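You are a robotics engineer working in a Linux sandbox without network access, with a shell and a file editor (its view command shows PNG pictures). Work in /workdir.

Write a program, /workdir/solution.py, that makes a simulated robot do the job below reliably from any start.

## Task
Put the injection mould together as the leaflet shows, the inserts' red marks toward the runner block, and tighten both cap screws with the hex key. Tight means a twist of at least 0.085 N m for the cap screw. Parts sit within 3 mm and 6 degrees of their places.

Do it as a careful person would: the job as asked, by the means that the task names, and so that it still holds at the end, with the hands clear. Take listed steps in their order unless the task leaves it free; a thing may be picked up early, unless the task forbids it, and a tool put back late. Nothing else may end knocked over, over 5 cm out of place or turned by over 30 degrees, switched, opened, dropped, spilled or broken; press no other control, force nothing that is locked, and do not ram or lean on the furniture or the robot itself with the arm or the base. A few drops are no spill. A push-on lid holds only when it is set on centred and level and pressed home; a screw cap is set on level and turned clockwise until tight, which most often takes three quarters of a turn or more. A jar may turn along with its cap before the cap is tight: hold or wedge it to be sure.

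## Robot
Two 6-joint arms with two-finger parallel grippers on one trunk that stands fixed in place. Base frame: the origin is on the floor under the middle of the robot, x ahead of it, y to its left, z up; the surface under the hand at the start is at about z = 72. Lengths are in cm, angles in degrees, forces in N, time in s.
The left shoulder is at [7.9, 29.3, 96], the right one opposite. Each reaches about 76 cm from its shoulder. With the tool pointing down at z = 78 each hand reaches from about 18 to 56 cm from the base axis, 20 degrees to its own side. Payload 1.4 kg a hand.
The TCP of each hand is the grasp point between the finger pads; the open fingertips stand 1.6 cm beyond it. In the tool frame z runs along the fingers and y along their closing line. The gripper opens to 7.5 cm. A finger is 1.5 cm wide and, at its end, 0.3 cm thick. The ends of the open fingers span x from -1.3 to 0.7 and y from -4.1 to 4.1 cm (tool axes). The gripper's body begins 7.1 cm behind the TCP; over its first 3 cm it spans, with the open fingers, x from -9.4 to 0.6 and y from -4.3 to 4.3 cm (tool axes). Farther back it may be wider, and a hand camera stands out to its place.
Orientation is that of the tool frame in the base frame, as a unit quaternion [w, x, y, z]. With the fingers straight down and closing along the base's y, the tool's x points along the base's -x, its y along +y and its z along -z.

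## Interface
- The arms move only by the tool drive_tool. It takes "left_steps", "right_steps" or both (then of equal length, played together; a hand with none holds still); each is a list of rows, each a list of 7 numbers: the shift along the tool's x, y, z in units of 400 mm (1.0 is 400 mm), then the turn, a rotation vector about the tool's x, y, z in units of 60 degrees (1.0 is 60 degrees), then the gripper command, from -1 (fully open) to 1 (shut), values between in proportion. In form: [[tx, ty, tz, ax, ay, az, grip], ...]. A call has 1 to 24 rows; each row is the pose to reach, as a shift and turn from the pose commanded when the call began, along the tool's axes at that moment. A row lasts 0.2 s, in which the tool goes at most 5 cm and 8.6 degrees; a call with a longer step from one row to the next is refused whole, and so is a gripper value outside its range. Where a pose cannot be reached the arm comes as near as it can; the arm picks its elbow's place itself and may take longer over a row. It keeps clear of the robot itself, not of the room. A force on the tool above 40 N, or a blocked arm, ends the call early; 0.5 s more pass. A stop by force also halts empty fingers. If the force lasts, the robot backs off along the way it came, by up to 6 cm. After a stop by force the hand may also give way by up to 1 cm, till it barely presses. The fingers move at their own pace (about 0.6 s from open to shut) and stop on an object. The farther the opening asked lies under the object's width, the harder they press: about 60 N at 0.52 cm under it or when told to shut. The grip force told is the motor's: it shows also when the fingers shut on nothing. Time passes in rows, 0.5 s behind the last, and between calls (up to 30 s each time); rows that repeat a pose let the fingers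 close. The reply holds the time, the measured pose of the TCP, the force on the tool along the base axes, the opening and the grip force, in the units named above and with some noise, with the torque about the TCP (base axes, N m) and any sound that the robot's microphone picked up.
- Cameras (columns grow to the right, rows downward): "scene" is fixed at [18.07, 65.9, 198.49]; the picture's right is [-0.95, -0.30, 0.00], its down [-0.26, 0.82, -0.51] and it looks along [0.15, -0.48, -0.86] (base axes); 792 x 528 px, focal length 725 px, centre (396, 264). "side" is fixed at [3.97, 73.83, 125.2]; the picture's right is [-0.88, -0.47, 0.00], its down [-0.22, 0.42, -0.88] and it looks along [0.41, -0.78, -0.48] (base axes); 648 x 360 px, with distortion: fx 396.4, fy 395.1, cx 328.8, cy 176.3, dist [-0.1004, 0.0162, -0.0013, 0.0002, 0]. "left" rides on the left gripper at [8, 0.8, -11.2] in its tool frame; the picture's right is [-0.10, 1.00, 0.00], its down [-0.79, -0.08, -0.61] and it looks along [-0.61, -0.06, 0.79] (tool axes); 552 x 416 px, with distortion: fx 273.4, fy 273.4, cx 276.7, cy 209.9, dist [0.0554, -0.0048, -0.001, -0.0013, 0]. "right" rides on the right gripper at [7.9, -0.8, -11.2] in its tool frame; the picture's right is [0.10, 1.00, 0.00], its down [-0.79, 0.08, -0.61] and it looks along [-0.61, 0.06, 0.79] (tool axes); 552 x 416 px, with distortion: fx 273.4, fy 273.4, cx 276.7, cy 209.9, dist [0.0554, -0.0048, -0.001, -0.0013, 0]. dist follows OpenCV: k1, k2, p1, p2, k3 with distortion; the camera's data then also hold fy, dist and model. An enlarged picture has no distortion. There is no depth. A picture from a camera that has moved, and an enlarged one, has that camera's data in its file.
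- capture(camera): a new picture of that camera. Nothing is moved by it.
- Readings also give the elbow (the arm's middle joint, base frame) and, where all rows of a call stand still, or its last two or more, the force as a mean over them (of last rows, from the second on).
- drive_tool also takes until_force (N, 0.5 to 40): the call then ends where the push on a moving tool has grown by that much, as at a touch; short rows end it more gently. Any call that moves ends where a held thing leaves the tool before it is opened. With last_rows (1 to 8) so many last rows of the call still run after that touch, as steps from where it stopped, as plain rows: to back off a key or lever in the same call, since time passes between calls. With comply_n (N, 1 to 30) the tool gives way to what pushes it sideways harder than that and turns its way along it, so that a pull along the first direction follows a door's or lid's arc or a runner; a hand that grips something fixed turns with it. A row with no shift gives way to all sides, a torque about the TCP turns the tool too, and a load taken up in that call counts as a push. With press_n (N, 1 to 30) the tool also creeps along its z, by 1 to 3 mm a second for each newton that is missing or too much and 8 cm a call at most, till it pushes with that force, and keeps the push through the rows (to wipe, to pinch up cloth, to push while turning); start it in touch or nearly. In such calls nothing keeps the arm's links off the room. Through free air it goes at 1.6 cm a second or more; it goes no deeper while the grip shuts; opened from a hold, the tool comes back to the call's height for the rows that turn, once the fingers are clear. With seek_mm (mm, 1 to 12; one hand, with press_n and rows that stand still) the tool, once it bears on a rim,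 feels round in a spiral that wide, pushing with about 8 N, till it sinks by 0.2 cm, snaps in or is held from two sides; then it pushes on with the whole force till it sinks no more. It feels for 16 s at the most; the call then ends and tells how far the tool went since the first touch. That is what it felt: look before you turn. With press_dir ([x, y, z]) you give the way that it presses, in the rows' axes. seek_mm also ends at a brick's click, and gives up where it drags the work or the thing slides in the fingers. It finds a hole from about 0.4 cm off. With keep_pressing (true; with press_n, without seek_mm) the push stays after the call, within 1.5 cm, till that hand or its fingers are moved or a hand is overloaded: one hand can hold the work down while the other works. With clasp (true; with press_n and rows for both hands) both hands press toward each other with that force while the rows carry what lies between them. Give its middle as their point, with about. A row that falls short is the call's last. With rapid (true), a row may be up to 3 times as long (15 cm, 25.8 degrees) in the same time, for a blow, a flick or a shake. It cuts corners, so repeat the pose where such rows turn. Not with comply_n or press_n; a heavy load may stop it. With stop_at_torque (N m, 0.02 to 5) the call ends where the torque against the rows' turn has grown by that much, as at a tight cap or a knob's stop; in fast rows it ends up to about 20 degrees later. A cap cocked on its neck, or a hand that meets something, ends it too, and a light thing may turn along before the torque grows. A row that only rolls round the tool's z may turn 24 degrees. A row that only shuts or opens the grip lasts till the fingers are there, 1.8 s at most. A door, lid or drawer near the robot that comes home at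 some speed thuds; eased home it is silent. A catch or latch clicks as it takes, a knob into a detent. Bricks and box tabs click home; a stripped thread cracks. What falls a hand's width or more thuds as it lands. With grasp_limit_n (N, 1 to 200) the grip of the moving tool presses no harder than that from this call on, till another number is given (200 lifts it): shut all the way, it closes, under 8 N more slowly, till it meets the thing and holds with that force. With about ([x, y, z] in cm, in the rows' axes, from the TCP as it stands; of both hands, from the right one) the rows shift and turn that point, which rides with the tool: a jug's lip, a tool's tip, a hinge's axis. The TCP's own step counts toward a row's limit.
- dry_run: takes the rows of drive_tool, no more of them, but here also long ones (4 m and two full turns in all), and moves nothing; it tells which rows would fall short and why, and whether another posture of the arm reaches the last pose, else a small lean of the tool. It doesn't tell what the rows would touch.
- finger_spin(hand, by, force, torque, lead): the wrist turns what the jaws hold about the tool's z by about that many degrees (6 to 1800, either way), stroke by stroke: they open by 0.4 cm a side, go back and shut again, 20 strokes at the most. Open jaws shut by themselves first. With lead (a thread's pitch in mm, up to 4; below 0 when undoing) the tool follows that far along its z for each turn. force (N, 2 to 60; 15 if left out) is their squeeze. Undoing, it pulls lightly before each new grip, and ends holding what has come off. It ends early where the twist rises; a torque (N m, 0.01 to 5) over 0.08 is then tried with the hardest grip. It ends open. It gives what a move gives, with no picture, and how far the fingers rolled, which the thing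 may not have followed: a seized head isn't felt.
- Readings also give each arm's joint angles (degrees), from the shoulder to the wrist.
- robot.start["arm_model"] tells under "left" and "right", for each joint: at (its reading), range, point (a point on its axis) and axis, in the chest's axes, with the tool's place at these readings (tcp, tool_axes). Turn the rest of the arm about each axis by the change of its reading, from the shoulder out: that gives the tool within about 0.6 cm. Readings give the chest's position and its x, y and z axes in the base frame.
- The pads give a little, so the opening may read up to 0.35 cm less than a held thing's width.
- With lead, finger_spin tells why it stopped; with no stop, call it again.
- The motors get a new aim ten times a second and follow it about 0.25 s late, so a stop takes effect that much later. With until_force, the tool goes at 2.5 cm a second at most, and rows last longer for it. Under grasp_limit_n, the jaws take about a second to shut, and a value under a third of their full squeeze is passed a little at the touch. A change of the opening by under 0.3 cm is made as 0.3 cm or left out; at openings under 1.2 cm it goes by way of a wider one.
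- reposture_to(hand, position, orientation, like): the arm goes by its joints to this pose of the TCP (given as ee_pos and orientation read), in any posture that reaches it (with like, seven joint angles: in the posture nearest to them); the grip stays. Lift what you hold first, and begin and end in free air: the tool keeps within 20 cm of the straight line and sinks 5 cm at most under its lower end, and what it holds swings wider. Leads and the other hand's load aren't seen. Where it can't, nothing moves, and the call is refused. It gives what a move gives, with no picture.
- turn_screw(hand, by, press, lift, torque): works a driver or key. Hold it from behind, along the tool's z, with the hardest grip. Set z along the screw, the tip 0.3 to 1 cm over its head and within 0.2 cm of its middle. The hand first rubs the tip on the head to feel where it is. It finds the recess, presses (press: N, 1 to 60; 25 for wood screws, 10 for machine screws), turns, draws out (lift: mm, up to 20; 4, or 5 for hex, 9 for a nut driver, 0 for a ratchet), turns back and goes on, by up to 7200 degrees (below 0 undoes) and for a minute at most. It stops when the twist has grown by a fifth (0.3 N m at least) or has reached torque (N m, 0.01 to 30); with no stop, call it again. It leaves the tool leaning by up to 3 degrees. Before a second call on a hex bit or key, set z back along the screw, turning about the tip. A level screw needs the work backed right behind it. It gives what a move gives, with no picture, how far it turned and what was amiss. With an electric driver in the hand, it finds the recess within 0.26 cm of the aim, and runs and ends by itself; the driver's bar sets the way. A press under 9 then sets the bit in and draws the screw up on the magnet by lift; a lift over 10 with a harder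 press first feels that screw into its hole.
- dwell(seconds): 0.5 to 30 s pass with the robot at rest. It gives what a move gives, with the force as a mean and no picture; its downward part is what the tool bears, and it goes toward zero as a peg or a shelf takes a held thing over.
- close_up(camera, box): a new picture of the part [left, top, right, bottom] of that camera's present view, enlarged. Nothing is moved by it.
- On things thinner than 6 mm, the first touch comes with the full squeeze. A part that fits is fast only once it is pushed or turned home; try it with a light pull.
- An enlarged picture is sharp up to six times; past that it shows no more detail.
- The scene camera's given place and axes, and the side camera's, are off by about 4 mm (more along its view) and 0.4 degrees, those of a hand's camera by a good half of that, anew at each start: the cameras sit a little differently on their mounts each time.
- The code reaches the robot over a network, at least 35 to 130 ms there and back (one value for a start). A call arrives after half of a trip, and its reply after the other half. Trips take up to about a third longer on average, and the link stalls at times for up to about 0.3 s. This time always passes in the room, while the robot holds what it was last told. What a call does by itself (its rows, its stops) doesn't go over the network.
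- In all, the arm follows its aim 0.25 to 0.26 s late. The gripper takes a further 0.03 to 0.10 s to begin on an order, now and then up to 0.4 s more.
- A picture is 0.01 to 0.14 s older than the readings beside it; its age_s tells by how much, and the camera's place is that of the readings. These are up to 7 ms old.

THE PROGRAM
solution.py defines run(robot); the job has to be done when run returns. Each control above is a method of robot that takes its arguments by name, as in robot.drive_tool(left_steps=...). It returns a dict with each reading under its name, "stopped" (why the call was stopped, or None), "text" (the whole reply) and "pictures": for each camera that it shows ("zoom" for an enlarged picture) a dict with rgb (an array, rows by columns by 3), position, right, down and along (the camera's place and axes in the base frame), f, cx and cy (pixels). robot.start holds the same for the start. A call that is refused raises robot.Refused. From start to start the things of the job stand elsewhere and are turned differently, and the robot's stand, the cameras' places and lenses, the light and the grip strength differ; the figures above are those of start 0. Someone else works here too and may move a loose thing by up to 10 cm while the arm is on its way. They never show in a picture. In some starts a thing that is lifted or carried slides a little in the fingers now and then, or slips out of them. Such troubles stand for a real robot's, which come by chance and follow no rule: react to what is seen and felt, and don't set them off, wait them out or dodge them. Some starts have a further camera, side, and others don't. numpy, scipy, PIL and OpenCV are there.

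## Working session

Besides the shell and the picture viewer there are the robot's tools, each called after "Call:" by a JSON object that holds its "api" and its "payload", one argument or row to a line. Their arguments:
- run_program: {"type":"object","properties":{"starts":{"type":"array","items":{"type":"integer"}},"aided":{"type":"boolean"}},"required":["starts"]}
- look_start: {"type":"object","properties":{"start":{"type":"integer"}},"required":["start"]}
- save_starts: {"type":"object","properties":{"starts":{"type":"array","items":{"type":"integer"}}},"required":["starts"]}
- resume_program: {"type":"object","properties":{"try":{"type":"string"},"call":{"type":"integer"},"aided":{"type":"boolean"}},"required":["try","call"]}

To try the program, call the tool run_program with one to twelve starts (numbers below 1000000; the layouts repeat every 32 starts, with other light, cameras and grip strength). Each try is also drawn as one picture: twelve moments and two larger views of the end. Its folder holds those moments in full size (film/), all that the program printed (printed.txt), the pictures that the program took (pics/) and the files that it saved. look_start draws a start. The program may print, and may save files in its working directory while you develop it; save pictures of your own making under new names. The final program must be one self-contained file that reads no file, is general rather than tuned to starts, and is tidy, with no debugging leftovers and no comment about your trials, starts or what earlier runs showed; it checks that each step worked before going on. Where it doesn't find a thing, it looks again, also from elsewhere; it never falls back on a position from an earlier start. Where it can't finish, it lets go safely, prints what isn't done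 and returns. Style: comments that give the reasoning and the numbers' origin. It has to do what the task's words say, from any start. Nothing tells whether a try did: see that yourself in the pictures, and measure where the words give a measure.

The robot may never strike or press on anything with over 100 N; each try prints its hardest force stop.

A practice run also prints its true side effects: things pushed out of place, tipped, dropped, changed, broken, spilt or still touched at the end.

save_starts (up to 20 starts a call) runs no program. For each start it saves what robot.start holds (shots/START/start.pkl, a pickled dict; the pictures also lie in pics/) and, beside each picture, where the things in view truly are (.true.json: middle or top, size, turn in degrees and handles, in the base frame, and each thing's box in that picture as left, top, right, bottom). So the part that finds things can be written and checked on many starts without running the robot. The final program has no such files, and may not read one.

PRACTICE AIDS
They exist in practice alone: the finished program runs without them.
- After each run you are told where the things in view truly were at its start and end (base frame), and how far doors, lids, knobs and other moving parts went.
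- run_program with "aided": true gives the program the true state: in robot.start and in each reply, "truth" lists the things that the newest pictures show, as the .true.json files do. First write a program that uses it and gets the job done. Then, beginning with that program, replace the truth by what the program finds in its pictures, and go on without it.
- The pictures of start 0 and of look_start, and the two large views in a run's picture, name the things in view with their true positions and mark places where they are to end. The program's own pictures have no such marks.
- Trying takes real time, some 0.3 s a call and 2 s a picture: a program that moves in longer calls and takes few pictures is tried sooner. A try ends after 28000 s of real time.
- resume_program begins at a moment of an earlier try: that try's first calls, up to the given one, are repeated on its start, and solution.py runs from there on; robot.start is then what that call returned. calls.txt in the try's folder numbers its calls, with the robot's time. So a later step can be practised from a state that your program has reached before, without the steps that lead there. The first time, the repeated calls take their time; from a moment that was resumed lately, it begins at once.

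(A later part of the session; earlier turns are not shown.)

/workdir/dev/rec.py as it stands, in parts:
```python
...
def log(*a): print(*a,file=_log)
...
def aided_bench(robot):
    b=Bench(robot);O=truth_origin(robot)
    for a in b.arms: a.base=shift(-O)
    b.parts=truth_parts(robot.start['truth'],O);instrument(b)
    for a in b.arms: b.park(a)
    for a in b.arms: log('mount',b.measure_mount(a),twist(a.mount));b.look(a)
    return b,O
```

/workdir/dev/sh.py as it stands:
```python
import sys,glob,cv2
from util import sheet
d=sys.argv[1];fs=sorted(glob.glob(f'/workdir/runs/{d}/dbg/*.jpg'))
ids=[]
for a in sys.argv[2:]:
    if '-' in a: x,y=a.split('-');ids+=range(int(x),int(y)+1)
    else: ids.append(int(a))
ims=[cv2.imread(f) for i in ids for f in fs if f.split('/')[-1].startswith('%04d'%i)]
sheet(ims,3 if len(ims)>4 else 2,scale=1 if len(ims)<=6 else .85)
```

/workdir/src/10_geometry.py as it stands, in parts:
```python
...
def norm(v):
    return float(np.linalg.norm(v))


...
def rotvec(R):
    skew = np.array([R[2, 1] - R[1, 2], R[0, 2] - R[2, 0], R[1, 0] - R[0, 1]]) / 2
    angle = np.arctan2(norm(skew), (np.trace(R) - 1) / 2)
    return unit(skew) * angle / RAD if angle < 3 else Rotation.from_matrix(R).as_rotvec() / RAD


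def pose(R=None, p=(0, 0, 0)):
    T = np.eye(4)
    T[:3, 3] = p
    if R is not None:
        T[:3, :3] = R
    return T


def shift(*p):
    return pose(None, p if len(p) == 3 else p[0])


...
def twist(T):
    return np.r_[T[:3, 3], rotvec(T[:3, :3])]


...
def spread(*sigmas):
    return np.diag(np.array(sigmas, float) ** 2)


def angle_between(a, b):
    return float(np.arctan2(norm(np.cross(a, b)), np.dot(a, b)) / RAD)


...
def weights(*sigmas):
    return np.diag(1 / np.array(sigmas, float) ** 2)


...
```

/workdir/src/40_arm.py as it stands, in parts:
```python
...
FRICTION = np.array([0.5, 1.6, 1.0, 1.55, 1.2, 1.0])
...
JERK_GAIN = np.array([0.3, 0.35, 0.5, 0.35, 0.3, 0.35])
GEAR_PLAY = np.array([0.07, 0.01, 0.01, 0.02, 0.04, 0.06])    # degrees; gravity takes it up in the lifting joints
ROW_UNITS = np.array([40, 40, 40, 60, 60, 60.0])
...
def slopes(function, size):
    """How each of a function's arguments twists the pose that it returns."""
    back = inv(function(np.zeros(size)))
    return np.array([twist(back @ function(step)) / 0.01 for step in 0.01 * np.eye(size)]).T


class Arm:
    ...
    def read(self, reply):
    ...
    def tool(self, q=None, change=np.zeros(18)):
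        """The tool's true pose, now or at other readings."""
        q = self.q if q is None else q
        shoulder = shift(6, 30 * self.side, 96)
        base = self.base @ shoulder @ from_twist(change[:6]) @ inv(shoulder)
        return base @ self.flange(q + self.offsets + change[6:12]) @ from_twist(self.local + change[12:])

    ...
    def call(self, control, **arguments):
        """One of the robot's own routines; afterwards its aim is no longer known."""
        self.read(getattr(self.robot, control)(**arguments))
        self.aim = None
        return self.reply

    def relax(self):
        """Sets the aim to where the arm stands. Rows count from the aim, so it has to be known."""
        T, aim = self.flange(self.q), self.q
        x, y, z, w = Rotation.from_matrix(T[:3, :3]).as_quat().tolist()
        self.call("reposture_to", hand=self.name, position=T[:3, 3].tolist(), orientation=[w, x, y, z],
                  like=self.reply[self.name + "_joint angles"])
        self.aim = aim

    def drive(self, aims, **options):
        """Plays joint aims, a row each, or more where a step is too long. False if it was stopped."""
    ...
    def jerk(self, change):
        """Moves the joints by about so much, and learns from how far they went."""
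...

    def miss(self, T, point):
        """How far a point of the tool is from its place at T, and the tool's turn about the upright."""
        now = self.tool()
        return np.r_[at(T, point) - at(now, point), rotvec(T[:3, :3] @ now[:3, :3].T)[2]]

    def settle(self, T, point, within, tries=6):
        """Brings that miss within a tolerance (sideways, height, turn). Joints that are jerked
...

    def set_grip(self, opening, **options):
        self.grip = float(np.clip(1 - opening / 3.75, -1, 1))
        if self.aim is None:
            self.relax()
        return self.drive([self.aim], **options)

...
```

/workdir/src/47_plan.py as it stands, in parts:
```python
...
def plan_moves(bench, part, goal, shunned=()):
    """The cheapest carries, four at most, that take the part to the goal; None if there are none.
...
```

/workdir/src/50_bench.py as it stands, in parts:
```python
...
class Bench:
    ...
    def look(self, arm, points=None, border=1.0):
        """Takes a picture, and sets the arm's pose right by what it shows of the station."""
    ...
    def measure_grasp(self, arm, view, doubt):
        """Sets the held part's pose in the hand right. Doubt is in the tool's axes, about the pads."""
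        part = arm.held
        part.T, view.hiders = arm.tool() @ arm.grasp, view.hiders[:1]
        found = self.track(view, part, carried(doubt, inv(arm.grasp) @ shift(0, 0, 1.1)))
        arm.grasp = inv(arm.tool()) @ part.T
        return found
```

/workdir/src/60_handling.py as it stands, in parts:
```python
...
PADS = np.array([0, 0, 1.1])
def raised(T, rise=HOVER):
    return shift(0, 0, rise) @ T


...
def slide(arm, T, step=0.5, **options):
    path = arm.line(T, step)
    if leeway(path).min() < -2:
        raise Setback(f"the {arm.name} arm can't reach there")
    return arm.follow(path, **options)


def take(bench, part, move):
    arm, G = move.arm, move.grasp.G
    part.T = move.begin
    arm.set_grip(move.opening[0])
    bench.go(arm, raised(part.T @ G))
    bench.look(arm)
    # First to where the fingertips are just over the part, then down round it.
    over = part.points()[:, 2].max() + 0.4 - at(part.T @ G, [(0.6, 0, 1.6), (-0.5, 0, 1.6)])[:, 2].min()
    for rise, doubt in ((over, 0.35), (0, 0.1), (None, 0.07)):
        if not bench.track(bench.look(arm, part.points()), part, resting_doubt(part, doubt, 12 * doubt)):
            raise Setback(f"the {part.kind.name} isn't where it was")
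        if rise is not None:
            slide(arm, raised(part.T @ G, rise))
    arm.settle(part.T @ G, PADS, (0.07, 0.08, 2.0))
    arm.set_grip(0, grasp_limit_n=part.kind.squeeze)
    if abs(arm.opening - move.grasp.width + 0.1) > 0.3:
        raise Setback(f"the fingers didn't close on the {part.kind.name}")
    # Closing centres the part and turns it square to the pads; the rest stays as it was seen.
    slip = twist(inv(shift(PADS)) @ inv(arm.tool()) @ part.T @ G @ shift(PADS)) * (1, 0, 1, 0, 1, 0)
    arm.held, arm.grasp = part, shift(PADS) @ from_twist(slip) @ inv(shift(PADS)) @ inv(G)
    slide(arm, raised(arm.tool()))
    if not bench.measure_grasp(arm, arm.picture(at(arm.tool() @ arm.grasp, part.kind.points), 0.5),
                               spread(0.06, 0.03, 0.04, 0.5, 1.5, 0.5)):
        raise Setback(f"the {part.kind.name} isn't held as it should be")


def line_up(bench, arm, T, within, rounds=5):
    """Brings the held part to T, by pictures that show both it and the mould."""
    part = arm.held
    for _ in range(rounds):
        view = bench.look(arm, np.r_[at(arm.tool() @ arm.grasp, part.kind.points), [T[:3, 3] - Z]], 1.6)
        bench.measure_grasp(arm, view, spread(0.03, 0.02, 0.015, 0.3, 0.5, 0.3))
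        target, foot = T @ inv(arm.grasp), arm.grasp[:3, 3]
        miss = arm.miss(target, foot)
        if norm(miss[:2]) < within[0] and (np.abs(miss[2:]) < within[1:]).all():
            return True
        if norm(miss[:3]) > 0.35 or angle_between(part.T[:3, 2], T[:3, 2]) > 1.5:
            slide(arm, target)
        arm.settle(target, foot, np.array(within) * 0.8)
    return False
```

View /tmp/a.png

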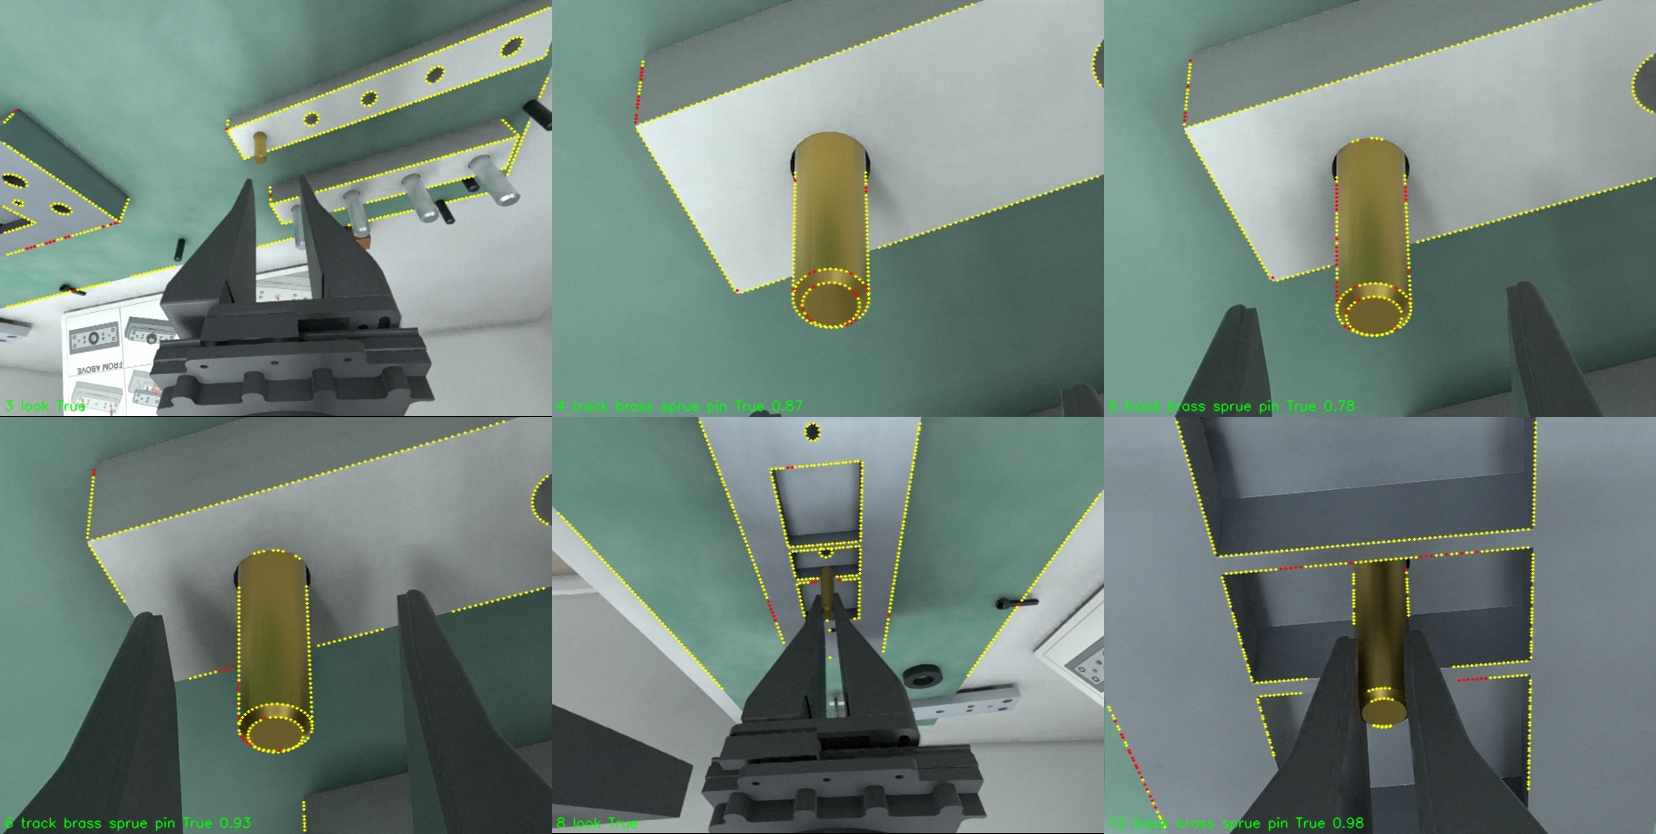

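```bash
cd /workdir && python3 - <<'E'
p='src/40_arm.py';s=open(p).read()
s=s.replace("GEAR_PLAY = np.array([0.07, 0.01, 0.01, 0.02, 0.04, 0.06])    # degrees; gravity takes it up in the lifting joints","READING_STEP = np.array([0.07, 0.04, 0.04, 0.04, 0.04, 0.06])    # degrees: the encoders' counts, and play").replace("GEAR_PLAY","READING_STEP")
a=s.index('    def miss(');b=s.index('    def set_grip')
s=s[:a]+'''    def sweep(self, point):
        """How each joint moves a point of the tool (cm a degree), and turns the tool about the upright."""
        T = self.tool()
        J = slopes(lambda d: self.tool(self.q + d) @ shift(point), 6)
        return np.r_[T[:3, :3] @ J[:3], [T[2, :3] @ J[3:]]]

    def miss(self, T, point):
        """How far a point of the tool is from its place at T, and how far the tool is turned."""
        now = self.tool()
        return np.r_[at(T, point) - at(now, point), rotvec(T[:3, :3] @ now[:3, :3].T)[2]]

    def nudge(self, miss, sweep, within):
        """One jerk against a miss, unless it is within the tolerance (sideways, height, turn).
        Joints that are jerked together disturb one another: a lifting joint goes alone."""
        tolerance = np.array(within)[[0, 0, 1, 2]]
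        miss, J = miss / tolerance, sweep / tolerance[:, None]
        if max(norm(miss[:2]), *np.abs(miss[2:])) < 1:
            return False

        def solve(*sizes):
            return np.linalg.solve(J.T @ J + weights(*sizes), J.T @ miss)
        change = solve(1e-3, 1e-3, 1e-3, 2, 2, 2 * within[2] ** -1)
        if norm(miss - J @ change) > 0.9:
            change = solve(1e-3, 0.7, 0.1, 2, 2, 4)
            change *= np.arange(6) == 1 + (abs(change[2]) > abs(change[1]))
        self.jerk(change * (np.abs(change) * np.linalg.norm(J, axis=0) > 0.3))
        return True

'''+s[b:]
open(p,'w').write(s)
p='src/60_handling.py';s=open(p).read()
s=s.replace('''    arm.settle(part.T @ G, PADS, (0.07, 0.08, 2.0))
''','''    for _ in range(5):
        if not arm.nudge(arm.miss(part.T @ G, PADS), arm.sweep(PADS), (0.1, 0.1, 2.0)):
            break
''')
s=s[:s.index('def line_up')]+'''def watch(bench, arm):
    """A picture that shows both the held part and what is under it."""
    points = at(arm.tool() @ arm.grasp, arm.held.kind.points)
    view = bench.look(arm, np.r_[points, points - Z], 1.2)
    return bench.measure_grasp(arm, view, spread(0.02, 0.02, 0.01, 0.2, 0.3, 0.2))


GAP = 0.25


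def line_up(bench, arm, T, within, rounds=14):
    """Brings the held part to where the shoulder alone will lower it onto T."""
    for _ in range(rounds):
        watch(bench, arm)
        foot = arm.grasp[:3, 3]
        sweep = arm.sweep(foot)
        slant = np.eye(4)
        slant[:2, 2] = -sweep[:2, 1] / sweep[2, 1]
        target = shift(GAP * sweep[:3, 1] / sweep[2, 1]) @ T @ inv(arm.grasp)
        miss = arm.miss(target, foot)
        if norm(miss[:3]) > 0.5 or angle_between(arm.held.T[:3, 2], T[:3, 2]) > 1.5:
            slide(arm, raised(target, 0.1))
        elif not arm.nudge(slant @ miss, slant @ sweep, (within[0], 0.16, within[1])):
            return True
    return False


def dip(arm, depth):
    step = np.eye(6)[1] * depth / -arm.sweep(arm.grasp[:3, 3])[2, 1]
    return arm.drive([arm.q + np.eye(6)[1] * FRICTION[1] + step * k for k in (0.3, 0.6, 1, 1)])
'''
open(p,'w').write(s)
E
cat > solution.py <<'E'
import sys; sys.path.insert(0,'/workdir/dev')
from rec import *
def run(robot):
    S=int(os.getcwd().split('start')[-1])
    b,O=aided_bench(robot);get=lambda k:[p for p in b.parts if p.kind is k]
    if S in(23,6): part=get(BRASS)[0];part.T=shift(2,25.1,.4);goal=shift(0,0,.4);rise=1.2
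    else: part=min(get(INSERT),key=lambda p:p.T[0,3]);goal=pose(rot(90*Z),(0,3.6,1.6));rise=1.2
    move=plan_moves(b,part,goal)[0];arm=move.arm
    take(b,part,move);print('taken',arm.name,arm.opening,arm.reply[arm.name+'_grip_force'],twist(arm.grasp))
    b.go(arm,raised(move.end)@inv(arm.grasp));b.look(arm)
    def where(): return np.r_[part.T[:3,3],rotvec(part.T[:3,:3]@move.end[:3,:3].T)]
    for off in [(0,0),(0,0),(0,0),(.06,0),(-.06,0),(0,.06),(0,-.06),(.12,0),(-.12,0),(0,.12),(0,-.12),(.2,0),(0,-.2)]:
        T=shift(*off,rise)@move.end;t=arm.reply['time']
        slide(arm,raised(T,.35)@inv(arm.grasp))
        ok=line_up(b,arm,T,(.04,3 if part.kind.round else .4));p0=where()
        dip(arm,1.0);f=arm.reply[arm.name+'_force'];watch(b,arm);p1=where()
        print(off,ok,round(arm.reply['time']-t),p0,p1[:3],f)
        if p1[2]>T[2,3]-.25:
            if S in(23,7):
                arm.relax();r=arm.call('drive_tool',**{arm.name+'_steps':[[0]*6+[arm.grip]]*2},press_n=8,seek_mm=4,press_dir=(-arm.tool()[2,:3]).tolist());watch(b,arm);print('   seek',r['stopped'],where(),round(r['time']-t));log(r['text'])
            else:
                a0=arm.aim.copy();a0[1]+=.5
                for amp in (.2,.6):
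                    rows=[a0+np.array([0,0,0,(1.55+amp)*c,(1.2+amp)*s,0]) for c,s in [(1,0),(1,1),(0,1),(-1,1),(-1,0),(-1,-1),(0,-1),(1,-1)]*2]
                    arm.drive(rows+[a0]);watch(b,arm);print('   wiggle',amp,where(),arm.reply[arm.name+'_force'])
                    if part.T[2,3]<T[2,3]-.25: break
        slide(arm,raised(arm.tool(),T[2,3]+.7-part.T[2,3]))
    print(arm.floor)
E
```

```text
(no output)
```

Call:
{"api": "run_program", "payload": {
  "starts": [23,6,7,10],
  "aided": true
}}

```text
start 23: the program ran to its end; ended at 401 s after 263 calls; force stops 0; side effects: mould puller is still touched; picture: runs/012_start23/film.png
truly, at the start (base frame, cm): guide pillar middle [49.0, 34.5, 76.0], turned -90.0 degrees; guide pillar middle [49.0, 30.0, 76.0], turned -90.0 degrees; guide pillar middle [49.0, 25.5, 76.0], turned -90.0 degrees; guide pillar middle [49.0, 21.0, 76.0], turned -90.0 degrees; brass sprue pin middle [41.5, 20.6, 74.9], turned -90.0 degrees; runner block middle [26.5, -1.8, 74.0], turned -100.0 degrees; cavity insert middle [55.4, 26.3, 74.0], turned -3.0 degrees; cavity insert middle [58.4, 43.6, 73.2], turned -132.0 degrees; core pin middle [44.9, 38.2, 74.1], turned -124.0 degrees; core pin middle [48.2, 6.8, 74.1], turned 128.0 degrees; core pin middle [37.6, 20.0, 74.1], turned 27.0 degrees; core pin middle [26.6, 25.6, 74.1], turned 15.0 degrees; mould plate middle [49.6, -43.4, 73.5], turned -2.0 degrees; sprue bush middle [32.0, -35.0, 75.4], turned -90.0 degrees; locating ring middle [25.4, -38.2, 73.3], turned 176.0 degrees; cap screw middle [39.6, -20.9, 73.2], turned 50.0 degrees
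truly, at the end (base frame, cm): guide pillar middle [49.0, 34.5, 76.0], turned -90.0 degrees; guide pillar middle [49.0, 30.0, 76.0], turned -90.0 degrees; guide pillar middle [49.0, 25.5, 76.0], turned -90.0 degrees; guide pillar middle [49.0, 21.0, 76.0], turned -90.0 degrees; brass sprue pin middle [39.4, -4.4, 76.2], turned -165.0 degrees; runner block middle [26.5, -1.8, 74.0], turned -100.0 degrees; cavity insert middle [55.4, 26.3, 74.0], turned -3.0 degrees; cavity insert middle [58.4, 43.6, 73.2], turned -132.0 degrees; core pin middle [48.2, 6.8, 74.1], turned 128.0 degrees; core pin middle [37.6, 20.0, 74.1], turned 27.0 degrees; core pin middle [26.6, 25.6, 74.1], turned 15.0 degrees; mould plate middle [49.6, -43.4, 73.5], turned -2.0 degrees; sprue bush middle [32.0, -35.0, 75.4], turned -90.0 degrees; locating ring middle [25.4, -38.2, 73.3], turned 176.0 degrees; cap screw middle [39.7, -20.9, 73.2], turned -22.0 degrees; cap screw middle [42.6, -21.4, 73.2], turned -58.0 degrees
taken left 0.64 46.4 [   0.1     0.01    3.93   -0.   -179.9     0.35]
(0, 0) True 6 [ 0.08 -0.1   1.83 -0.03 -0.31 -0.04] [-0.04  0.04  1.11] [-4.3, 5.5, 1.4]
(0, 0) True 8 [ 0.03 -0.05  1.78  0.24 -0.1  -0.05] [-0.05  0.05  1.49] [-5.3, 6.2, 3.5]
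   seek None [ 0.06 -0.03  0.48  0.83 -0.17  0.22] 28
(0, 0) True 10 [ 0.09 -0.13  1.86  0.   -0.02  0.19] [-0.04  0.03  1.47] [-0.9, 1.5, 1.5]
   seek None [ 0.06 -0.04  0.48  0.51 -0.49  0.19] 30
(0.06, 0) True 13 [ 0.11 -0.08  1.87  0.2   0.05 -0.07] [0.01 0.04 1.49] [-2.8, 2.2, 3.2]
   seek None [ 0.05 -0.03  0.47  0.9   0.15  0.24] 34
(-0.06, 0) True 9 [ 0.07 -0.11  1.94 -0.14  0.02  0.15] [-0.05  0.04  1.49] [-4.4, 5.1, 2.5]
   seek None [ 0.06 -0.04  0.47  0.48 -0.39  0.12] 29
(0, 0.06) True 14 [ 0.07 -0.02  1.84  0.09 -0.07 -0.11] [-0.02  0.07  1.51] [-2.1, 1.6, 3.7]
   seek None [ 0.05 -0.04  0.47  0.73  0.02  0.34] 34
(0, -0.06) True 10 [ 0.08 -0.15  1.82  0.08 -0.01  0.2 ] [-0.04  0.02  1.27] [-2.0, 3.6, 1.7]
(0.12, 0) True 7 [ 0.19 -0.09  1.9   0.06  0.09  0.02] [0.06 0.05 1.5 ] [-6.8, 5.7, 2.9]
   seek None [ 0.04 -0.03  0.47  0.79  0.29  0.41] 28
(-0.12, 0) True 9 [-0.03 -0.09  1.85 -0.07 -0.01  0.11] [-0.1   0.02  1.53] [-1.7, 2.1, 3.3]
   seek None [ 0.06 -0.04  0.47  0.42 -0.31  0.38] 29
(0, 0.12) False 26 [-0.28  0.31  1.58  0.7   0.74 -0.12] [-0.24  0.27  1.56] [1.4, -2.1, 5.3]
   seek None [-0.16  0.24  1.57 -0.1  -0.83 -0.12] 46
(0, -0.12) True 7 [ 0.06 -0.14  1.73  0.11 -0.33 -0.13] [-0.04  0.01  1.21] [-1.2, 0.8, 1.8]
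(0.2, 0) True 9 [ 0.24 -0.06  1.82  0.    0.16  0.02] [0.16 0.03 1.57] [-1.3, 1.9, 4.6]
   seek None [ 0.3  -0.02  1.56 -0.39 -1.33  0.4 ] 29
(0, -0.2) True 7 [ 0.11 -0.35  1.91 -0.4  -0.27 -0.26] [ 0.01 -0.23  1.56] [-0.4, -0.1, 4.9]
   seek None [ 0.13 -0.27  1.55 -0.7  -1.84 -0.03] 26
[[0.7  3.02 1.4  1.28 1.65 1.3 ]
 [0.7  2.4  1.4  0.84 1.51 1.3 ]]

start 6: the program ran to its end; ended at 302 s after 330 calls; force stops 0; side effects: mould puller is still touched; picture: runs/012_start6/film.png
truly, at the start (base frame, cm): guide pillar middle [49.0, 29.5, 76.0], turned -90.0 degrees; guide pillar middle [49.0, 25.0, 76.0], turned -90.0 degrees; guide pillar middle [49.0, 20.5, 76.0], turned -90.0 degrees; guide pillar middle [49.0, 16.0, 76.0], turned -90.0 degrees; brass sprue pin middle [41.5, 15.6, 74.9], turned -90.0 degrees; runner block middle [58.1, 19.2, 73.2], turned -10.0 degrees; cavity insert middle [24.0, 2.5, 74.0], turned -67.0 degrees; cavity insert middle [25.3, 12.0, 74.0], turned -174.0 degrees; core pin middle [51.7, 29.5, 74.1], turned -151.0 degrees; core pin middle [47.1, 33.0, 74.1], turned 69.0 degrees; core pin middle [55.9, 28.3, 74.1], turned 46.0 degrees; core pin middle [51.6, 2.0, 74.1], turned -14.0 degrees; mould plate middle [54.6, -41.3, 73.5], turned 10.0 degrees; sprue bush middle [32.0, -40.0, 75.4], turned -90.0 degrees; locating ring middle [50.1, -30.8, 73.3], turned -36.0 degrees; cap screw middle [26.2, -54.6, 72.4], turned -149.0 degrees
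truly, at the end (base frame, cm): guide pillar middle [49.0, 29.5, 76.0], turned -90.0 degrees; guide pillar middle [49.0, 25.0, 76.0], turned -90.0 degrees; guide pillar middle [49.0, 20.5, 76.0], turned -90.0 degrees; guide pillar middle [49.0, 16.0, 76.0], turned -90.0 degrees; brass sprue pin middle [39.3, -9.5, 76.3], turned -165.0 degrees; runner block middle [58.1, 19.2, 73.2], turned -10.0 degrees; cavity insert middle [24.0, 2.5, 74.0], turned -67.0 degrees; cavity insert middle [25.3, 12.0, 74.0], turned -174.0 degrees; core pin middle [51.7, 29.5, 74.1], turned -151.0 degrees; core pin middle [47.1, 33.0, 74.1], turned 69.0 degrees; core pin middle [55.9, 28.3, 74.1], turned 46.0 degrees; core pin middle [51.6, 2.0, 74.1], turned -14.0 degrees; mould plate middle [54.6, -41.3, 73.5], turned 10.0 degrees; sprue bush middle [32.0, -40.0, 75.4], turned -90.0 degrees; locating ring middle [50.1, -30.8, 73.3], turned -36.0 degrees; cap screw middle [26.2, -54.6, 72.4], turned -149.0 degrees
taken left 0.64 45.7 [   0.69   -0.02    3.96   -0.03 -164.91   -0.23]
(0, 0) True 17 [ 0.06 -0.11  1.91  0.22 -0.7   0.14] [-0.05  0.02  1.48] [-0.4, -0.2, 3.2]
   wiggle 0.2 [-0.04  0.02  0.58  0.69 -0.31  0.14] [-2.2, 3.2, 1.4]
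(0, 0) True 13 [ 0.03 -0.06  1.78  0.04  0.37 -0.03] [-0.06  0.02  1.48] [-1.3, 3.6, 3.5]
   wiggle 0.2 [-0.04  0.01  0.48  0.35  0.77 -0.04] [-4.8, 3.9, 2.4]
(0, 0) True 9 [ 0.03 -0.03  1.78  0.16  0.29 -0.03] [-0.05  0.04  1.52] [-2.9, 2.4, 3.2]
   wiggle 0.2 [-0.05 -0.    0.51  0.41  0.71 -0.06] [-0.6, 1.7, 0.8]
(0.06, 0) True 21 [ 0.09 -0.06  1.77  0.41  0.03  0.09] [0.02 0.02 1.48] [-2.6, 2.4, 3.0]
   wiggle 0.2 [0.02 0.01 0.48 0.73 0.41 0.08] [-1.4, 2.0, 3.8]
(-0.06, 0) True 13 [-0.   -0.08  1.78  0.16  0.06  0.03] [-0.07  0.01  1.5 ] [-1.4, 1.9, 2.6]
   wiggle 0.2 [-0.04 -0.05  0.55  0.39  0.4   0.03] [-1.6, 1.6, 1.0]
(0, 0.06) True 15 [ 0.05 -0.03  1.87  0.25 -0.1  -0.06] [-0.04  0.07  1.52] [-5.2, 4.8, 4.0]
   wiggle 0.2 [-0.04  0.02  0.64  0.57  0.31 -0.09] [-1.8, 1.4, 2.0]
(0, -0.06) True 8 [ 0.05 -0.11  1.77  0.21  0.07 -0.08] [-0.04  0.02  1.13] [-4.9, 4.3, 1.2]
(0.12, 0) True 11 [ 0.17 -0.06  1.78  0.16 -0.28 -0.01] [0.08 0.02 1.52] [-4.6, 4.0, 3.9]
   wiggle 0.2 [-0.02  0.02  0.49  0.46  0.4  -0.07] [-3.5, 5.2, 2.8]
(-0.12, 0) True 21 [-0.02 -0.08  1.85  0.36 -0.09 -0.1 ] [-0.09  0.01  1.53] [-3.8, 4.2, 2.5]
   wiggle 0.2 [-0.04  0.03  0.49  0.86  0.24 -0.07] [-5.2, 5.7, 1.3]
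(0, 0.12) True 18 [ 0.04  0.05  1.86  0.17  0.19 -0.14] [-0.03  0.13  1.58] [-4.0, 4.2, 4.2]
   wiggle 0.2 [-0.02  0.12  1.58  0.46  0.5  -0.14] [0.5, -1.5, 6.0]
   wiggle 0.6 [-0.04  0.01  1.    0.3   0.72 -0.19] [-2.2, 2.1, 2.7]
(0, -0.12) True 10 [ 0.07 -0.19  1.84 -0.23 -0.09 -0.04] [-0.04  0.03  1.02] [-3.6, 4.6, 1.7]
(0.2, 0) True 8 [ 0.25 -0.06  1.81 -0.1   0.02 -0.13] [0.19 0.   1.58] [-3.1, 3.6, 6.4]
   wiggle 0.2 [ 0.2  -0.01  1.58 -0.06  0.26 -0.11] [-5.2, 6.4, 5.6]
   wiggle 0.6 [ 0.22 -0.02  1.59  0.04  0.38 -0.11] [-4.5, 4.7, 6.3]
(0, -0.2) True 13 [ 0.02 -0.25  1.79 -0.25 -0.02 -0.  ] [-0.03 -0.19  1.58] [-5.0, 5.5, 4.0]
   wiggle 0.2 [-0.02 -0.2   1.58  0.    0.25 -0.  ] [-3.0, 3.9, 6.5]
   wiggle 0.6 [-0.01 -0.22  1.58 -0.03  0.24  0.01] [2.9, -2.7, 7.1]
[[0.7  2.77 1.4  1.43 1.33 1.3 ]
 [0.7  2.64 1.4  1.73 1.46 1.3 ]]

start 7: the program crashed; ended at 414 s after 385 calls; force stops 0; side effects: mould insert0 is still touched; picture: runs/012_start7/film.png
truly, at the start (base frame, cm): guide pillar middle [54.0, 34.5, 76.0], turned -90.0 degrees; guide pillar middle [54.0, 30.0, 76.0], turned -90.0 degrees; guide pillar middle [54.0, 25.5, 76.0], turned -90.0 degrees; guide pillar middle [54.0, 21.0, 76.0], turned -90.0 degrees; brass sprue pin middle [46.5, 20.6, 74.9], turned -90.0 degrees; runner block middle [34.8, 13.8, 74.0], turned 134.0 degrees; cavity insert middle [43.7, 12.5, 74.0], turned -160.0 degrees; cavity insert middle [53.7, 6.3, 74.0], turned 168.0 degrees; core pin middle [61.2, 33.2, 74.1], turned 39.0 degrees; core pin middle [32.1, 26.2, 74.1], turned 14.0 degrees; core pin middle [48.0, 42.2, 73.3], turned 55.0 degrees; core pin middle [55.8, 41.5, 73.3], turned 19.0 degrees; mould plate middle [55.0, -42.1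, 73.5], turned -107.0 degrees; sprue bush middle [37.0, -35.0, 75.4], turned -90.0 degrees; locating ring middle [32.4, -36.5, 73.3], turned -158.0 degrees; cap screw middle [49.4, -23.0, 73.2], turned -90.0 degrees
truly, at the end (base frame, cm): guide pillar middle [54.0, 34.5, 76.0], turned -90.0 degrees; guide pillar middle [54.0, 30.0, 76.0], turned -90.0 degrees; guide pillar middle [54.0, 25.5, 76.0], turned -90.0 degrees; guide pillar middle [54.0, 21.0, 76.0], turned -90.0 degrees; brass sprue pin middle [46.5, 20.6, 74.9], turned -90.0 degrees; runner block middle [34.8, 13.8, 74.0], turned 134.0 degrees; cavity insert middle [44.8, -1.3, 76.8], turned 90.0 degrees; cavity insert middle [53.7, 6.3, 74.0], turned 168.0 degrees; core pin middle [61.2, 33.2, 74.1], turned 39.0 degrees; core pin middle [32.1, 26.2, 74.1], turned 14.0 degrees; core pin middle [48.0, 42.2, 73.3], turned 55.0 degrees; core pin middle [55.8, 41.5, 73.3], turned 19.0 degrees; mould plate middle [55.0, -42.1, 73.5], turned -107.0 degrees; sprue bush middle [37.0, -35.0, 75.4], turned -90.0 degrees; locating ring middle [32.4, -36.5, 73.3], turned -158.0 degrees; cap screw middle [49.4, -23.0, 73.2], turned -90.0 degrees
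taken left 4.19 37.2 [  -0.09   -0.01    3.02 -179.81   -0.19   -1.3 ]
(0, 0) False 23 [-0.17  3.62  2.87  0.2  -0.17  0.31] [-0.2   3.63  2.83] [2.6, -1.3, 6.3]
   seek None [-0.19  3.65  2.89 -0.29 -1.74  0.5 ] 42
(0, 0) False 23 [-0.12  3.56  2.81 -0.84  0.09  0.03] [-0.13  3.26  2.82] [2.5, -0.9, 3.7]
   seek stopped in row 2 (left hand): it sank and bears again, or is held from two sides; the commanded pose is now the measured one [-0.03  3.58  1.66 -0.95 -0.28  0.06] 28
(0, 0) True 23 [ 0.05  3.58  2.89 -0.37  0.27 -0.31] [-0.08  3.69  2.73] [-2.5, 2.7, 5.0]
   seek stopped in row 2 (left hand): it sank and bears again, or is held from two sides; the commanded pose is now the measured one [-0.02  3.64  1.68 -0.    0.31 -0.37] 30
(0.06, 0) False 23 [ 0.14  3.45  3.01 -1.02 -0.09 -0.14] [-0.07  3.69  2.74] [-0.1, -0.5, 3.6]
   seek None [ 0.01  3.59  1.75 -1.29 -1.78 -0.01] 43
(-0.06, 0) True 19 [-0.    3.55  3.03 -0.62 -0.04 -0.02] [-0.07  3.65  2.7 ] [2.4, -1.6, 5.0]
   seek None [ 0.01  3.6   1.76 -0.9  -1.59 -0.2 ] 38
(0, 0.06) True 14 [ 0.05  3.62  3.03 -0.74  0.1   0.07] [-0.05  3.62  1.71] [-8.0, 5.9, 0.4]
(0, -0.06) False 22 [-0.06  3.66  2.72  0.    0.07  0.12] [-0.04  3.64  1.72] [-4.7, 5.1, 0.8]
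(0.12, 0) False 25 [-0.27  3.84  2.81  0.59  0.91 -0.05] [-0.26  3.84  2.82] [-6.7, 5.2, 5.2]
   seek None [-0.24  3.84  2.82  0.28  0.2  -0.28] 43
(-0.12, 0) False 24 [ 0.08  3.34  2.82 -1.28 -0.03 -0.03] [-0.04  3.61  1.72] [-0.7, 2.7, 2.2]
(0, 0.12) False 26 [-0.04  3.67  2.37  0.26  0.49 -0.03] [-0.04  3.65  1.75] [-2.5, 1.7, 5.6]
(0, -0.12) False 22 [ 0.24  3.1   2.8  -1.21 -0.21 -0.01] [0.23 3.1  2.79] [-4.2, 3.6, 4.6]
   seek None [ 0.28  3.1   2.78 -1.32 -0.11 -0.03] 41
Traceback (most recent call last):
  File "solution.py", line 27, in run
    slide(arm,raised(arm.tool(),T[2,3]+.7-part.T[2,3]))
    ~~~~~^^^^^^^^^^^^^^^^^^^^^^^^^^^^^^^^^^^^^^^^^^^^^^
  File "/workdir/src/60_handling.py", line 19, in slide
    raise Setback(f"the {arm.name} arm can't reach there")
lib.Setback: the left arm can't reach there

start 10: the program ran to its end; ended at 314 s after 386 calls; force stops 0; side effects: mould insert0 is still touched; picture: runs/012_start10/film.png
truly, at the start (base frame, cm): guide pillar middle [54.0, 29.5, 76.0], turned -90.0 degrees; guide pillar middle [54.0, 25.0, 76.0], turned -90.0 degrees; guide pillar middle [54.0, 20.5, 76.0], turned -90.0 degrees; guide pillar middle [54.0, 16.0, 76.0], turned -90.0 degrees; brass sprue pin middle [46.5, 15.6, 74.9], turned -90.0 degrees; runner block middle [43.6, 8.6, 74.0], turned -94.0 degrees; cavity insert middle [30.1, 15.4, 74.0], turned 55.0 degrees; cavity insert middle [59.0, 8.3, 74.0], turned 44.0 degrees; core pin middle [31.5, 35.0, 73.3], turned 129.0 degrees; core pin middle [37.2, 17.5, 74.1], turned 23.0 degrees; core pin middle [38.4, 13.7, 74.1], turned 18.0 degrees; core pin middle [51.9, 35.5, 73.3], turned -141.0 degrees; mould plate middle [54.5, -47.8, 73.5], turned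 -2.0 degrees; sprue bush middle [37.0, -40.0, 75.4], turned -90.0 degrees; locating ring middle [36.8, -25.9, 73.3], turned -113.0 degrees; cap screw middle [36.9, -13.2, 73.2], turned 92.0 degrees
truly, at the end (base frame, cm): guide pillar middle [54.0, 29.5, 76.0], turned -90.0 degrees; guide pillar middle [54.0, 25.0, 76.0], turned -90.0 degrees; guide pillar middle [54.0, 20.5, 76.0], turned -90.0 degrees; guide pillar middle [54.0, 16.0, 76.0], turned -90.0 degrees; brass sprue pin middle [46.5, 15.6, 74.9], turned -90.0 degrees; runner block middle [43.6, 8.6, 74.0], turned -94.0 degrees; cavity insert middle [32.2, 6.6, 76.0], turned 60.0 degrees; cavity insert middle [59.0, 8.3, 74.0], turned 44.0 degrees; core pin middle [31.5, 35.0, 73.3], turned 129.0 degrees; core pin middle [37.2, 17.5, 74.1], turned 23.0 degrees; core pin middle [38.4, 13.7, 74.1], turned 18.0 degrees; core pin middle [51.9, 35.5, 73.3], turned -141.0 degrees; mould plate middle [54.5, -47.8, 73.5], turned -2.0 degrees; sprue bush middle [37.0, -40.0, 75.4], turned -90.0 degrees; locating ring middle [36.8, -25.9, 73.3], turned -113.0 degrees; cap screw middle [36.9, -13.2, 73.2], turned 92.0 degrees
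taken left 4.18 32.3 [ -0.24  -0.01   3.25 126.56 127.06   0.83]
(0, 0) False 19 [-10.85  17.89   1.3   -0.24  -1.3    0.01] [-11.63  18.55  -0.08] [-0.2, -0.3, 0.0]
(0, 0) True 8 [-10.95  17.94   1.32   0.54  -0.55   0.32] [-11.67  18.56  -0.01] [-0.5, -0.4, 0.6]
(0, 0) True 20 [-10.91  17.91   1.34   0.58  -0.57   0.04] [-11.59  18.54   0.06] [0.1, 0.2, 1.3]
(0.06, 0) False 24 [-11.    17.95   0.97   0.37   0.22  -0.16] [-11.45  18.28   0.03] [-1.7, 0.9, 2.5]
(-0.06, 0) False 23 [-10.96  17.9    0.97   0.28   0.03  -0.45] [-11.35  18.24   0.12] [-0.8, 0.3, 1.9]
(0, 0.06) False 24 [-11.04  18.01   0.76   0.38   0.29  -0.25] [-11.34  18.23   0.11] [-1.1, 0.3, 4.4]
(0, -0.06) True 8 [-10.93  17.87   1.34   0.36  -0.29  -0.09] [-11.52  18.36   0.24] [-3.2, 1.9, 3.4]
(0.12, 0) False 24 [-10.82  17.93   0.95   0.21   0.18  -0.08] [-11.08  18.16   0.23] [-1.0, 1.8, 5.1]
(-0.12, 0) True 8 [-11.01  17.91   1.45   0.05   0.14  -0.06] [-11.65  18.38   0.29] [-2.0, 1.1, 2.5]
(0, 0.12) False 24 [-11.13  18.41   0.71   0.8    0.95   0.36] [-11.54  18.68  -0.04] [-2.0, 3.0, 3.9]
(0, -0.12) False 24 [-11.13  18.14   0.47   0.73   1.09  -0.01] [-11.72  18.56  -0.39] [-3.2, 4.0, 4.2]
(0.2, 0) False 26 [-11.16  18.42   0.51   1.02   1.5    0.29] [-11.72  19.12  -0.69] [-0.3, 0.7, -0.3]
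(0, -0.2) False 26 [-10.97  17.89   0.63   0.33   0.73   0.3 ] [-11.9   18.87  -0.94] [-0.9, 1.5, -1.7]
[[0.7  4.3  1.4  1.8  1.2  1.21]
 [0.7  1.36 1.4  3.53 0.87 1.09]]
```

```bash
cd /workdir && grep -v track runs/012_start7/log.txt | sed -n 8,110p | cut -c1-120; grep -A12 'time:' runs/012_start23/log.txt | head -5; grep -i 'seek\|sank\|touch' runs/012_start23/log.txt | head -4
```

```text
  look left t=23.0 ok=False 0/0 [ 0.   -0.   -0.    0.01  0.01 -0.01]
    jerk [-0.   -0.13 -0.   -0.   -0.    0.  ] -> [ 0.02 -0.04 -0.05  0.01  0.01 -0.  ]
    jerk [ 0.   -0.   -0.   -0.39 -0.26  0.  ] -> [-0.   -0.05  0.09 -0.68 -0.21 -0.  ]
  look left t=37.3 ok=True 324/324 [-0.17  0.19 -0.14 -0.21 -0.69 -0.05]
  look left t=39.1 ok=True 142/205 [ 0.05 -0.23  0.12  0.24  0.32  0.01]
  look left t=40.8 ok=True 147/206 [-0.06 -0.08  0.02  0.1   0.08  0.02]
  look left t=42.5 ok=True 145/207 [-0.04 -0.05  0.    0.06  0.05  0.05]
  look left t=44.3 ok=True 166/218 [-0.    0.12 -0.02 -0.11 -0.04 -0.09]
    jerk [ 0.  -0.3 -0.   0.   0.  -0. ] -> [ 0.   -0.05  0.11 -0.03 -0.1  -0.  ]
  look left t=45.6 ok=True 164/219 [ 0.01  0.03  0.   -0.05  0.05 -0.  ]
    jerk [ 0.  -0.3 -0.   0.   0.  -0. ] -> [-0.    0.05 -0.1  -0.06  0.    0.  ]
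  look left t=46.9 ok=True 165/220 [ 0.04 -0.04  0.    0.05  0.11  0.  ]
    jerk [ 0.   -0.29 -0.    0.    0.   -0.  ] -> [ 0.01 -0.17  0.31 -0.21  0.   -0.  ]
  look left t=48.2 ok=True 181/263 [ 0.   -0.01  0.    0.   -0.01  0.02]
    jerk [ 0.   -0.28 -0.    0.    0.   -0.  ] -> [ 0.02 -0.19  0.38 -0.24  0.01 -0.01]
  look left t=49.5 ok=True 165/218 [-0.02 -0.01 -0.   -0.02  0.    0.02]
    jerk [ 0.   -0.27 -0.    0.    0.   -0.  ] -> [-0.01 -0.34  0.69 -0.49  0.    0.  ]
  look left t=50.9 ok=True 164/218 [ 0.    0.   -0.01 -0.01  0.02 -0.01]
    jerk [ 0.   -0.26 -0.    0.    0.   -0.  ] -> [-0.01 -0.28  0.53 -0.38 -0.    0.  ]
  look left t=52.4 ok=True 164/217 [ 0.01  0.   -0.    0.    0.02 -0.  ]
    jerk [ 0.   -0.25 -0.    0.    0.   -0.  ] -> [-0.01 -0.25  0.46 -0.22  0.   -0.  ]
  look left t=53.7 ok=True 164/220 [ 0.02 -0.02  0.02  0.04  0.05 -0.01]
    jerk [ 0.   -0.26 -0.   -0.    0.   -0.  ] -> [ 0.09 -0.01  0.03 -0.02 -0.01 -0.  ]
  look left t=54.9 ok=True 164/220 [-0.06 -0.05 -0.   -0.    0.    0.09]
    jerk [ 0.   -0.26 -0.   -0.    0.   -0.  ] -> [-0.05 -0.05  0.09 -0.08  0.02 -0.  ]
  look left t=56.2 ok=True 162/218 [ 0.03  0.02 -0.   -0.01  0.02 -0.04]
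    jerk [ 0.   -0.25 -0.   -0.    0.   -0.  ] -> [-0.07 -0.57  1.2  -0.43  0.07  0.  ]
  look left t=57.5 ok=True 160/218 [-0.07  0.14 -0.06 -0.18 -0.17 -0.06]
    jerk [ 0.   -0.21 -0.   -0.    0.   -0.  ] -> [-0.   -0.05  0.07 -0.2   0.   -0.  ]
  look left t=60.3 ok=True 160/220 [ 0.06 -0.06 -0.1   0.06  0.07 -0.05]
  look left t=79.4 ok=True 162/221 [ 0.   -0.   -0.05 -0.04  0.03  0.15]
time: 79.4
left_ee_pos: [43.71, -0.39, 78.3]
left_orientation: [0.011, 0.669, 0.743, -0.011]
left_force: [-5.5, 4.0, 6.7]
left_mean force: [-0.61, 0.05, 6.64]
left_ft_torque: [0.09, 0.17, -0.07]
left_opening: 4.19
left_grip_force: 37.2
left_joint angles: [41.9, 66.5, 0.0, 46.5, 65.7, 88.7, -42.1]
left_elbow: [25.51, 12.49, 106.51]
right_ee_pos: [26.53, -39.51, 95.3]
right_orientation: [0.046, 0.217, 0.975, -0.009]
right_force: [-0.2, 0.2, 0.9]
right_mean force: [-0.26, 0.33, -0.01]
right_ft_torque: [-0.01, -0.02, 0.0]
right_opening: 3.21
right_grip_force: 0.1
right_joint angles: [-25.0, -5.1, 0.0, 114.9, 64.8, 89.8, 0.1]
right_elbow: [5.7, -29.8, 122.27]
left joints allow a turn about the tool's z of: [70.0, -160.0]
the left tool went since the first touch: [-0.07, 0.02, 0.04]
chest position: [-0.01, -0.01, 96.0]
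chest axes: [[1.0, 0.0, 0.0001], [0.0, 1.0, 0.0], [-0.0001, 0.0, 1.0]]
  look left t=83.2 ok=True 187/216 [ 0.21  0.01  0.2   0.12  0.08 -0.07]
    jerk [-0.   -0.29 -0.   -0.   -0.   -0.  ] -> [-0.03 -0.24  0.45 -0.34 -0.01 -0.  ]
  look left t=84.5 ok=True 180/212 [ 0.05 -0.02  0.01  0.04  0.03 -0.02]
  look left t=86.3 ok=True 185/216 [ 0.12  0.01  0.01  0.04  0.06 -0.04]
    jerk [-0.  -0.3 -0.  -0.  -0.  -0. ] -> [ 0.06 -0.01 -0.02 -0.02 -0.01 -0.1 ]
  look left t=87.8 ok=True 185/215 [-0.01 -0.05  0.01  0.03  0.02 -0.01]
    jerk [-0.  -0.3 -0.  -0.  -0.  -0. ] -> [ 0.04 -0.41  0.84 -0.24  0.01  0.01]
  look left t=89.1 ok=True 187/216 [-0.03 -0.01  0.   -0.01 -0.02  0.04]
  look left t=90.8 ok=True 189/220 [ 0.03 -0.   -0.01  0.01  0.   -0.06]
  look left t=92.5 ok=True 191/216 [-0.05  0.05 -0.02 -0.08 -0.09 -0.01]
  look left t=94.2 ok=True 189/221 [0.04 0.   0.01 0.02 0.04 0.04]
    jerk [-0.   -0.   -0.   -0.35 -0.26 -0.  ] -> [-0.03  0.04  0.01 -0.62 -0.61 -0.  ]
  look left t=95.5 ok=True 202/227 [ 0.01  0.02 -0.02  0.   -0.07 -0.01]
    jerk [-0.   -0.   -0.    0.29  0.41 -0.  ] -> [ 0.   -0.    0.31  0.01  0.1   0.  ]
  look left t=96.8 ok=True 237/262 [-0.02 -0.   -0.   -0.02 -0.15 -0.  ]
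    jerk [ 0.   -0.21 -0.    0.    0.   -0.  ] -> [ 0.03 -0.61  1.25 -0.56 -0.09 -0.01]
  look left t=98.1 ok=True 190/219 [-0.01  0.04  0.   -0.06 -0.06  0.01]
    jerk [ 0.   -0.26 -0.   -0.    0.   -0.  ] -> [ 0.07 -0.21  0.41 -0.38 -0.01  0.01]
  look left t=99.4 ok=True 191/218 [-0.01 -0.07  0.    0.05  0.05  0.07]
    jerk [ 0.   -0.27 -0.   -0.    0.   -0.  ] -> [ 0.   -0.17  0.32 -0.2  -0.    0.  ]
  look left t=100.7 ok=True 192/220 [ 0.    0.01  0.   -0.02 -0.01  0.01]
    jerk [ 0.   -0.26 -0.   -0.    0.   -0.  ] -> [ 0.01 -0.37  0.68 -0.48  0.01  0.  ]
  look left t=102.1 ok=True 190/219 [-0.   -0.01  0.01  0.01  0.    0.01]
    jerk [ 0.   -0.26 -0.   -0.    0.   -0.  ] -> [-0.09 -0.3   0.61 -0.29  0.    0.  ]
  look left t=105.0 ok=True 167/229 [-0.2   0.1  -0.17 -0.24 -0.26 -0.07]
  look left t=109.8 ok=True 183/214 [ 0.27 -0.05  0.11  0.18  0.25 -0.04]
time: 109.8
left_ee_pos: [43.9, -0.83, 77.25]
left_orientation: [0.006, 0.673, 0.739, -0.022]
left_force: [-1.7, 1.2, 0.9]
left_mean force: [3.31, -2.35, 2.89]
left_ft_torque: [0.01, 0.02, 0.01]
left_opening: 4.19
left_grip_force: 37.1
left_joint angles: [41.8, 70.0, 0.0, 42.0, 67.4, 87.5, -42.8]
left_elbow: [25.99, 12.09, 105.01]
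right_ee_pos: [26.52, -39.5, 95.29]
right_orientation: [0.046, 0.217, 0.975, -0.009]
right_force: [0.2, -0.3, 0.4]
right_mean force: [-0.05, 0.27, -0.11]
right_ft_torque: [0.0, -0.01, 0.01]
right_opening: 3.21
right_grip_force: 0.1
right_joint angles: [-25.0, -5.1, 0.0, 114.9, 64.8, 89.8, 0.1]
right_elbow: [5.7, -29.89, 122.29]
left joints allow a turn about the tool's z of: [70.0, -160.0]
the left tool went since the first touch: [0.0, 0.02, -1.04]
chest position: [0.0, -0.01, 96.0]
chest axes: [[1.0, 0.0, 0.0], [0.0, 1.0, 0.0], [0.0, 0.0, 1.0]]
time: 69.6
left_ee_pos: [39.05, -6.43, 77.65]
left_orientation: [0.031, 0.702, 0.711, 0.004]
left_force: [3.9, -5.6, 11.1]
left_mean force: [-1.33, 0.46, 9.12]
the left tool went since the first touch: [0.01, -0.02, -0.01]
the left tool went since the first touch: [-0.02, 0.0, -0.01]
the left tool went since the first touch: [0.01, -0.01, -0.01]
the left tool went since the first touch: [-0.01, -0.01, 0.0]
```

```bash
cd /workdir && ./p dev/sh.py 012_start7 4 6 7 9 30 42
```

```text
(no output)
```

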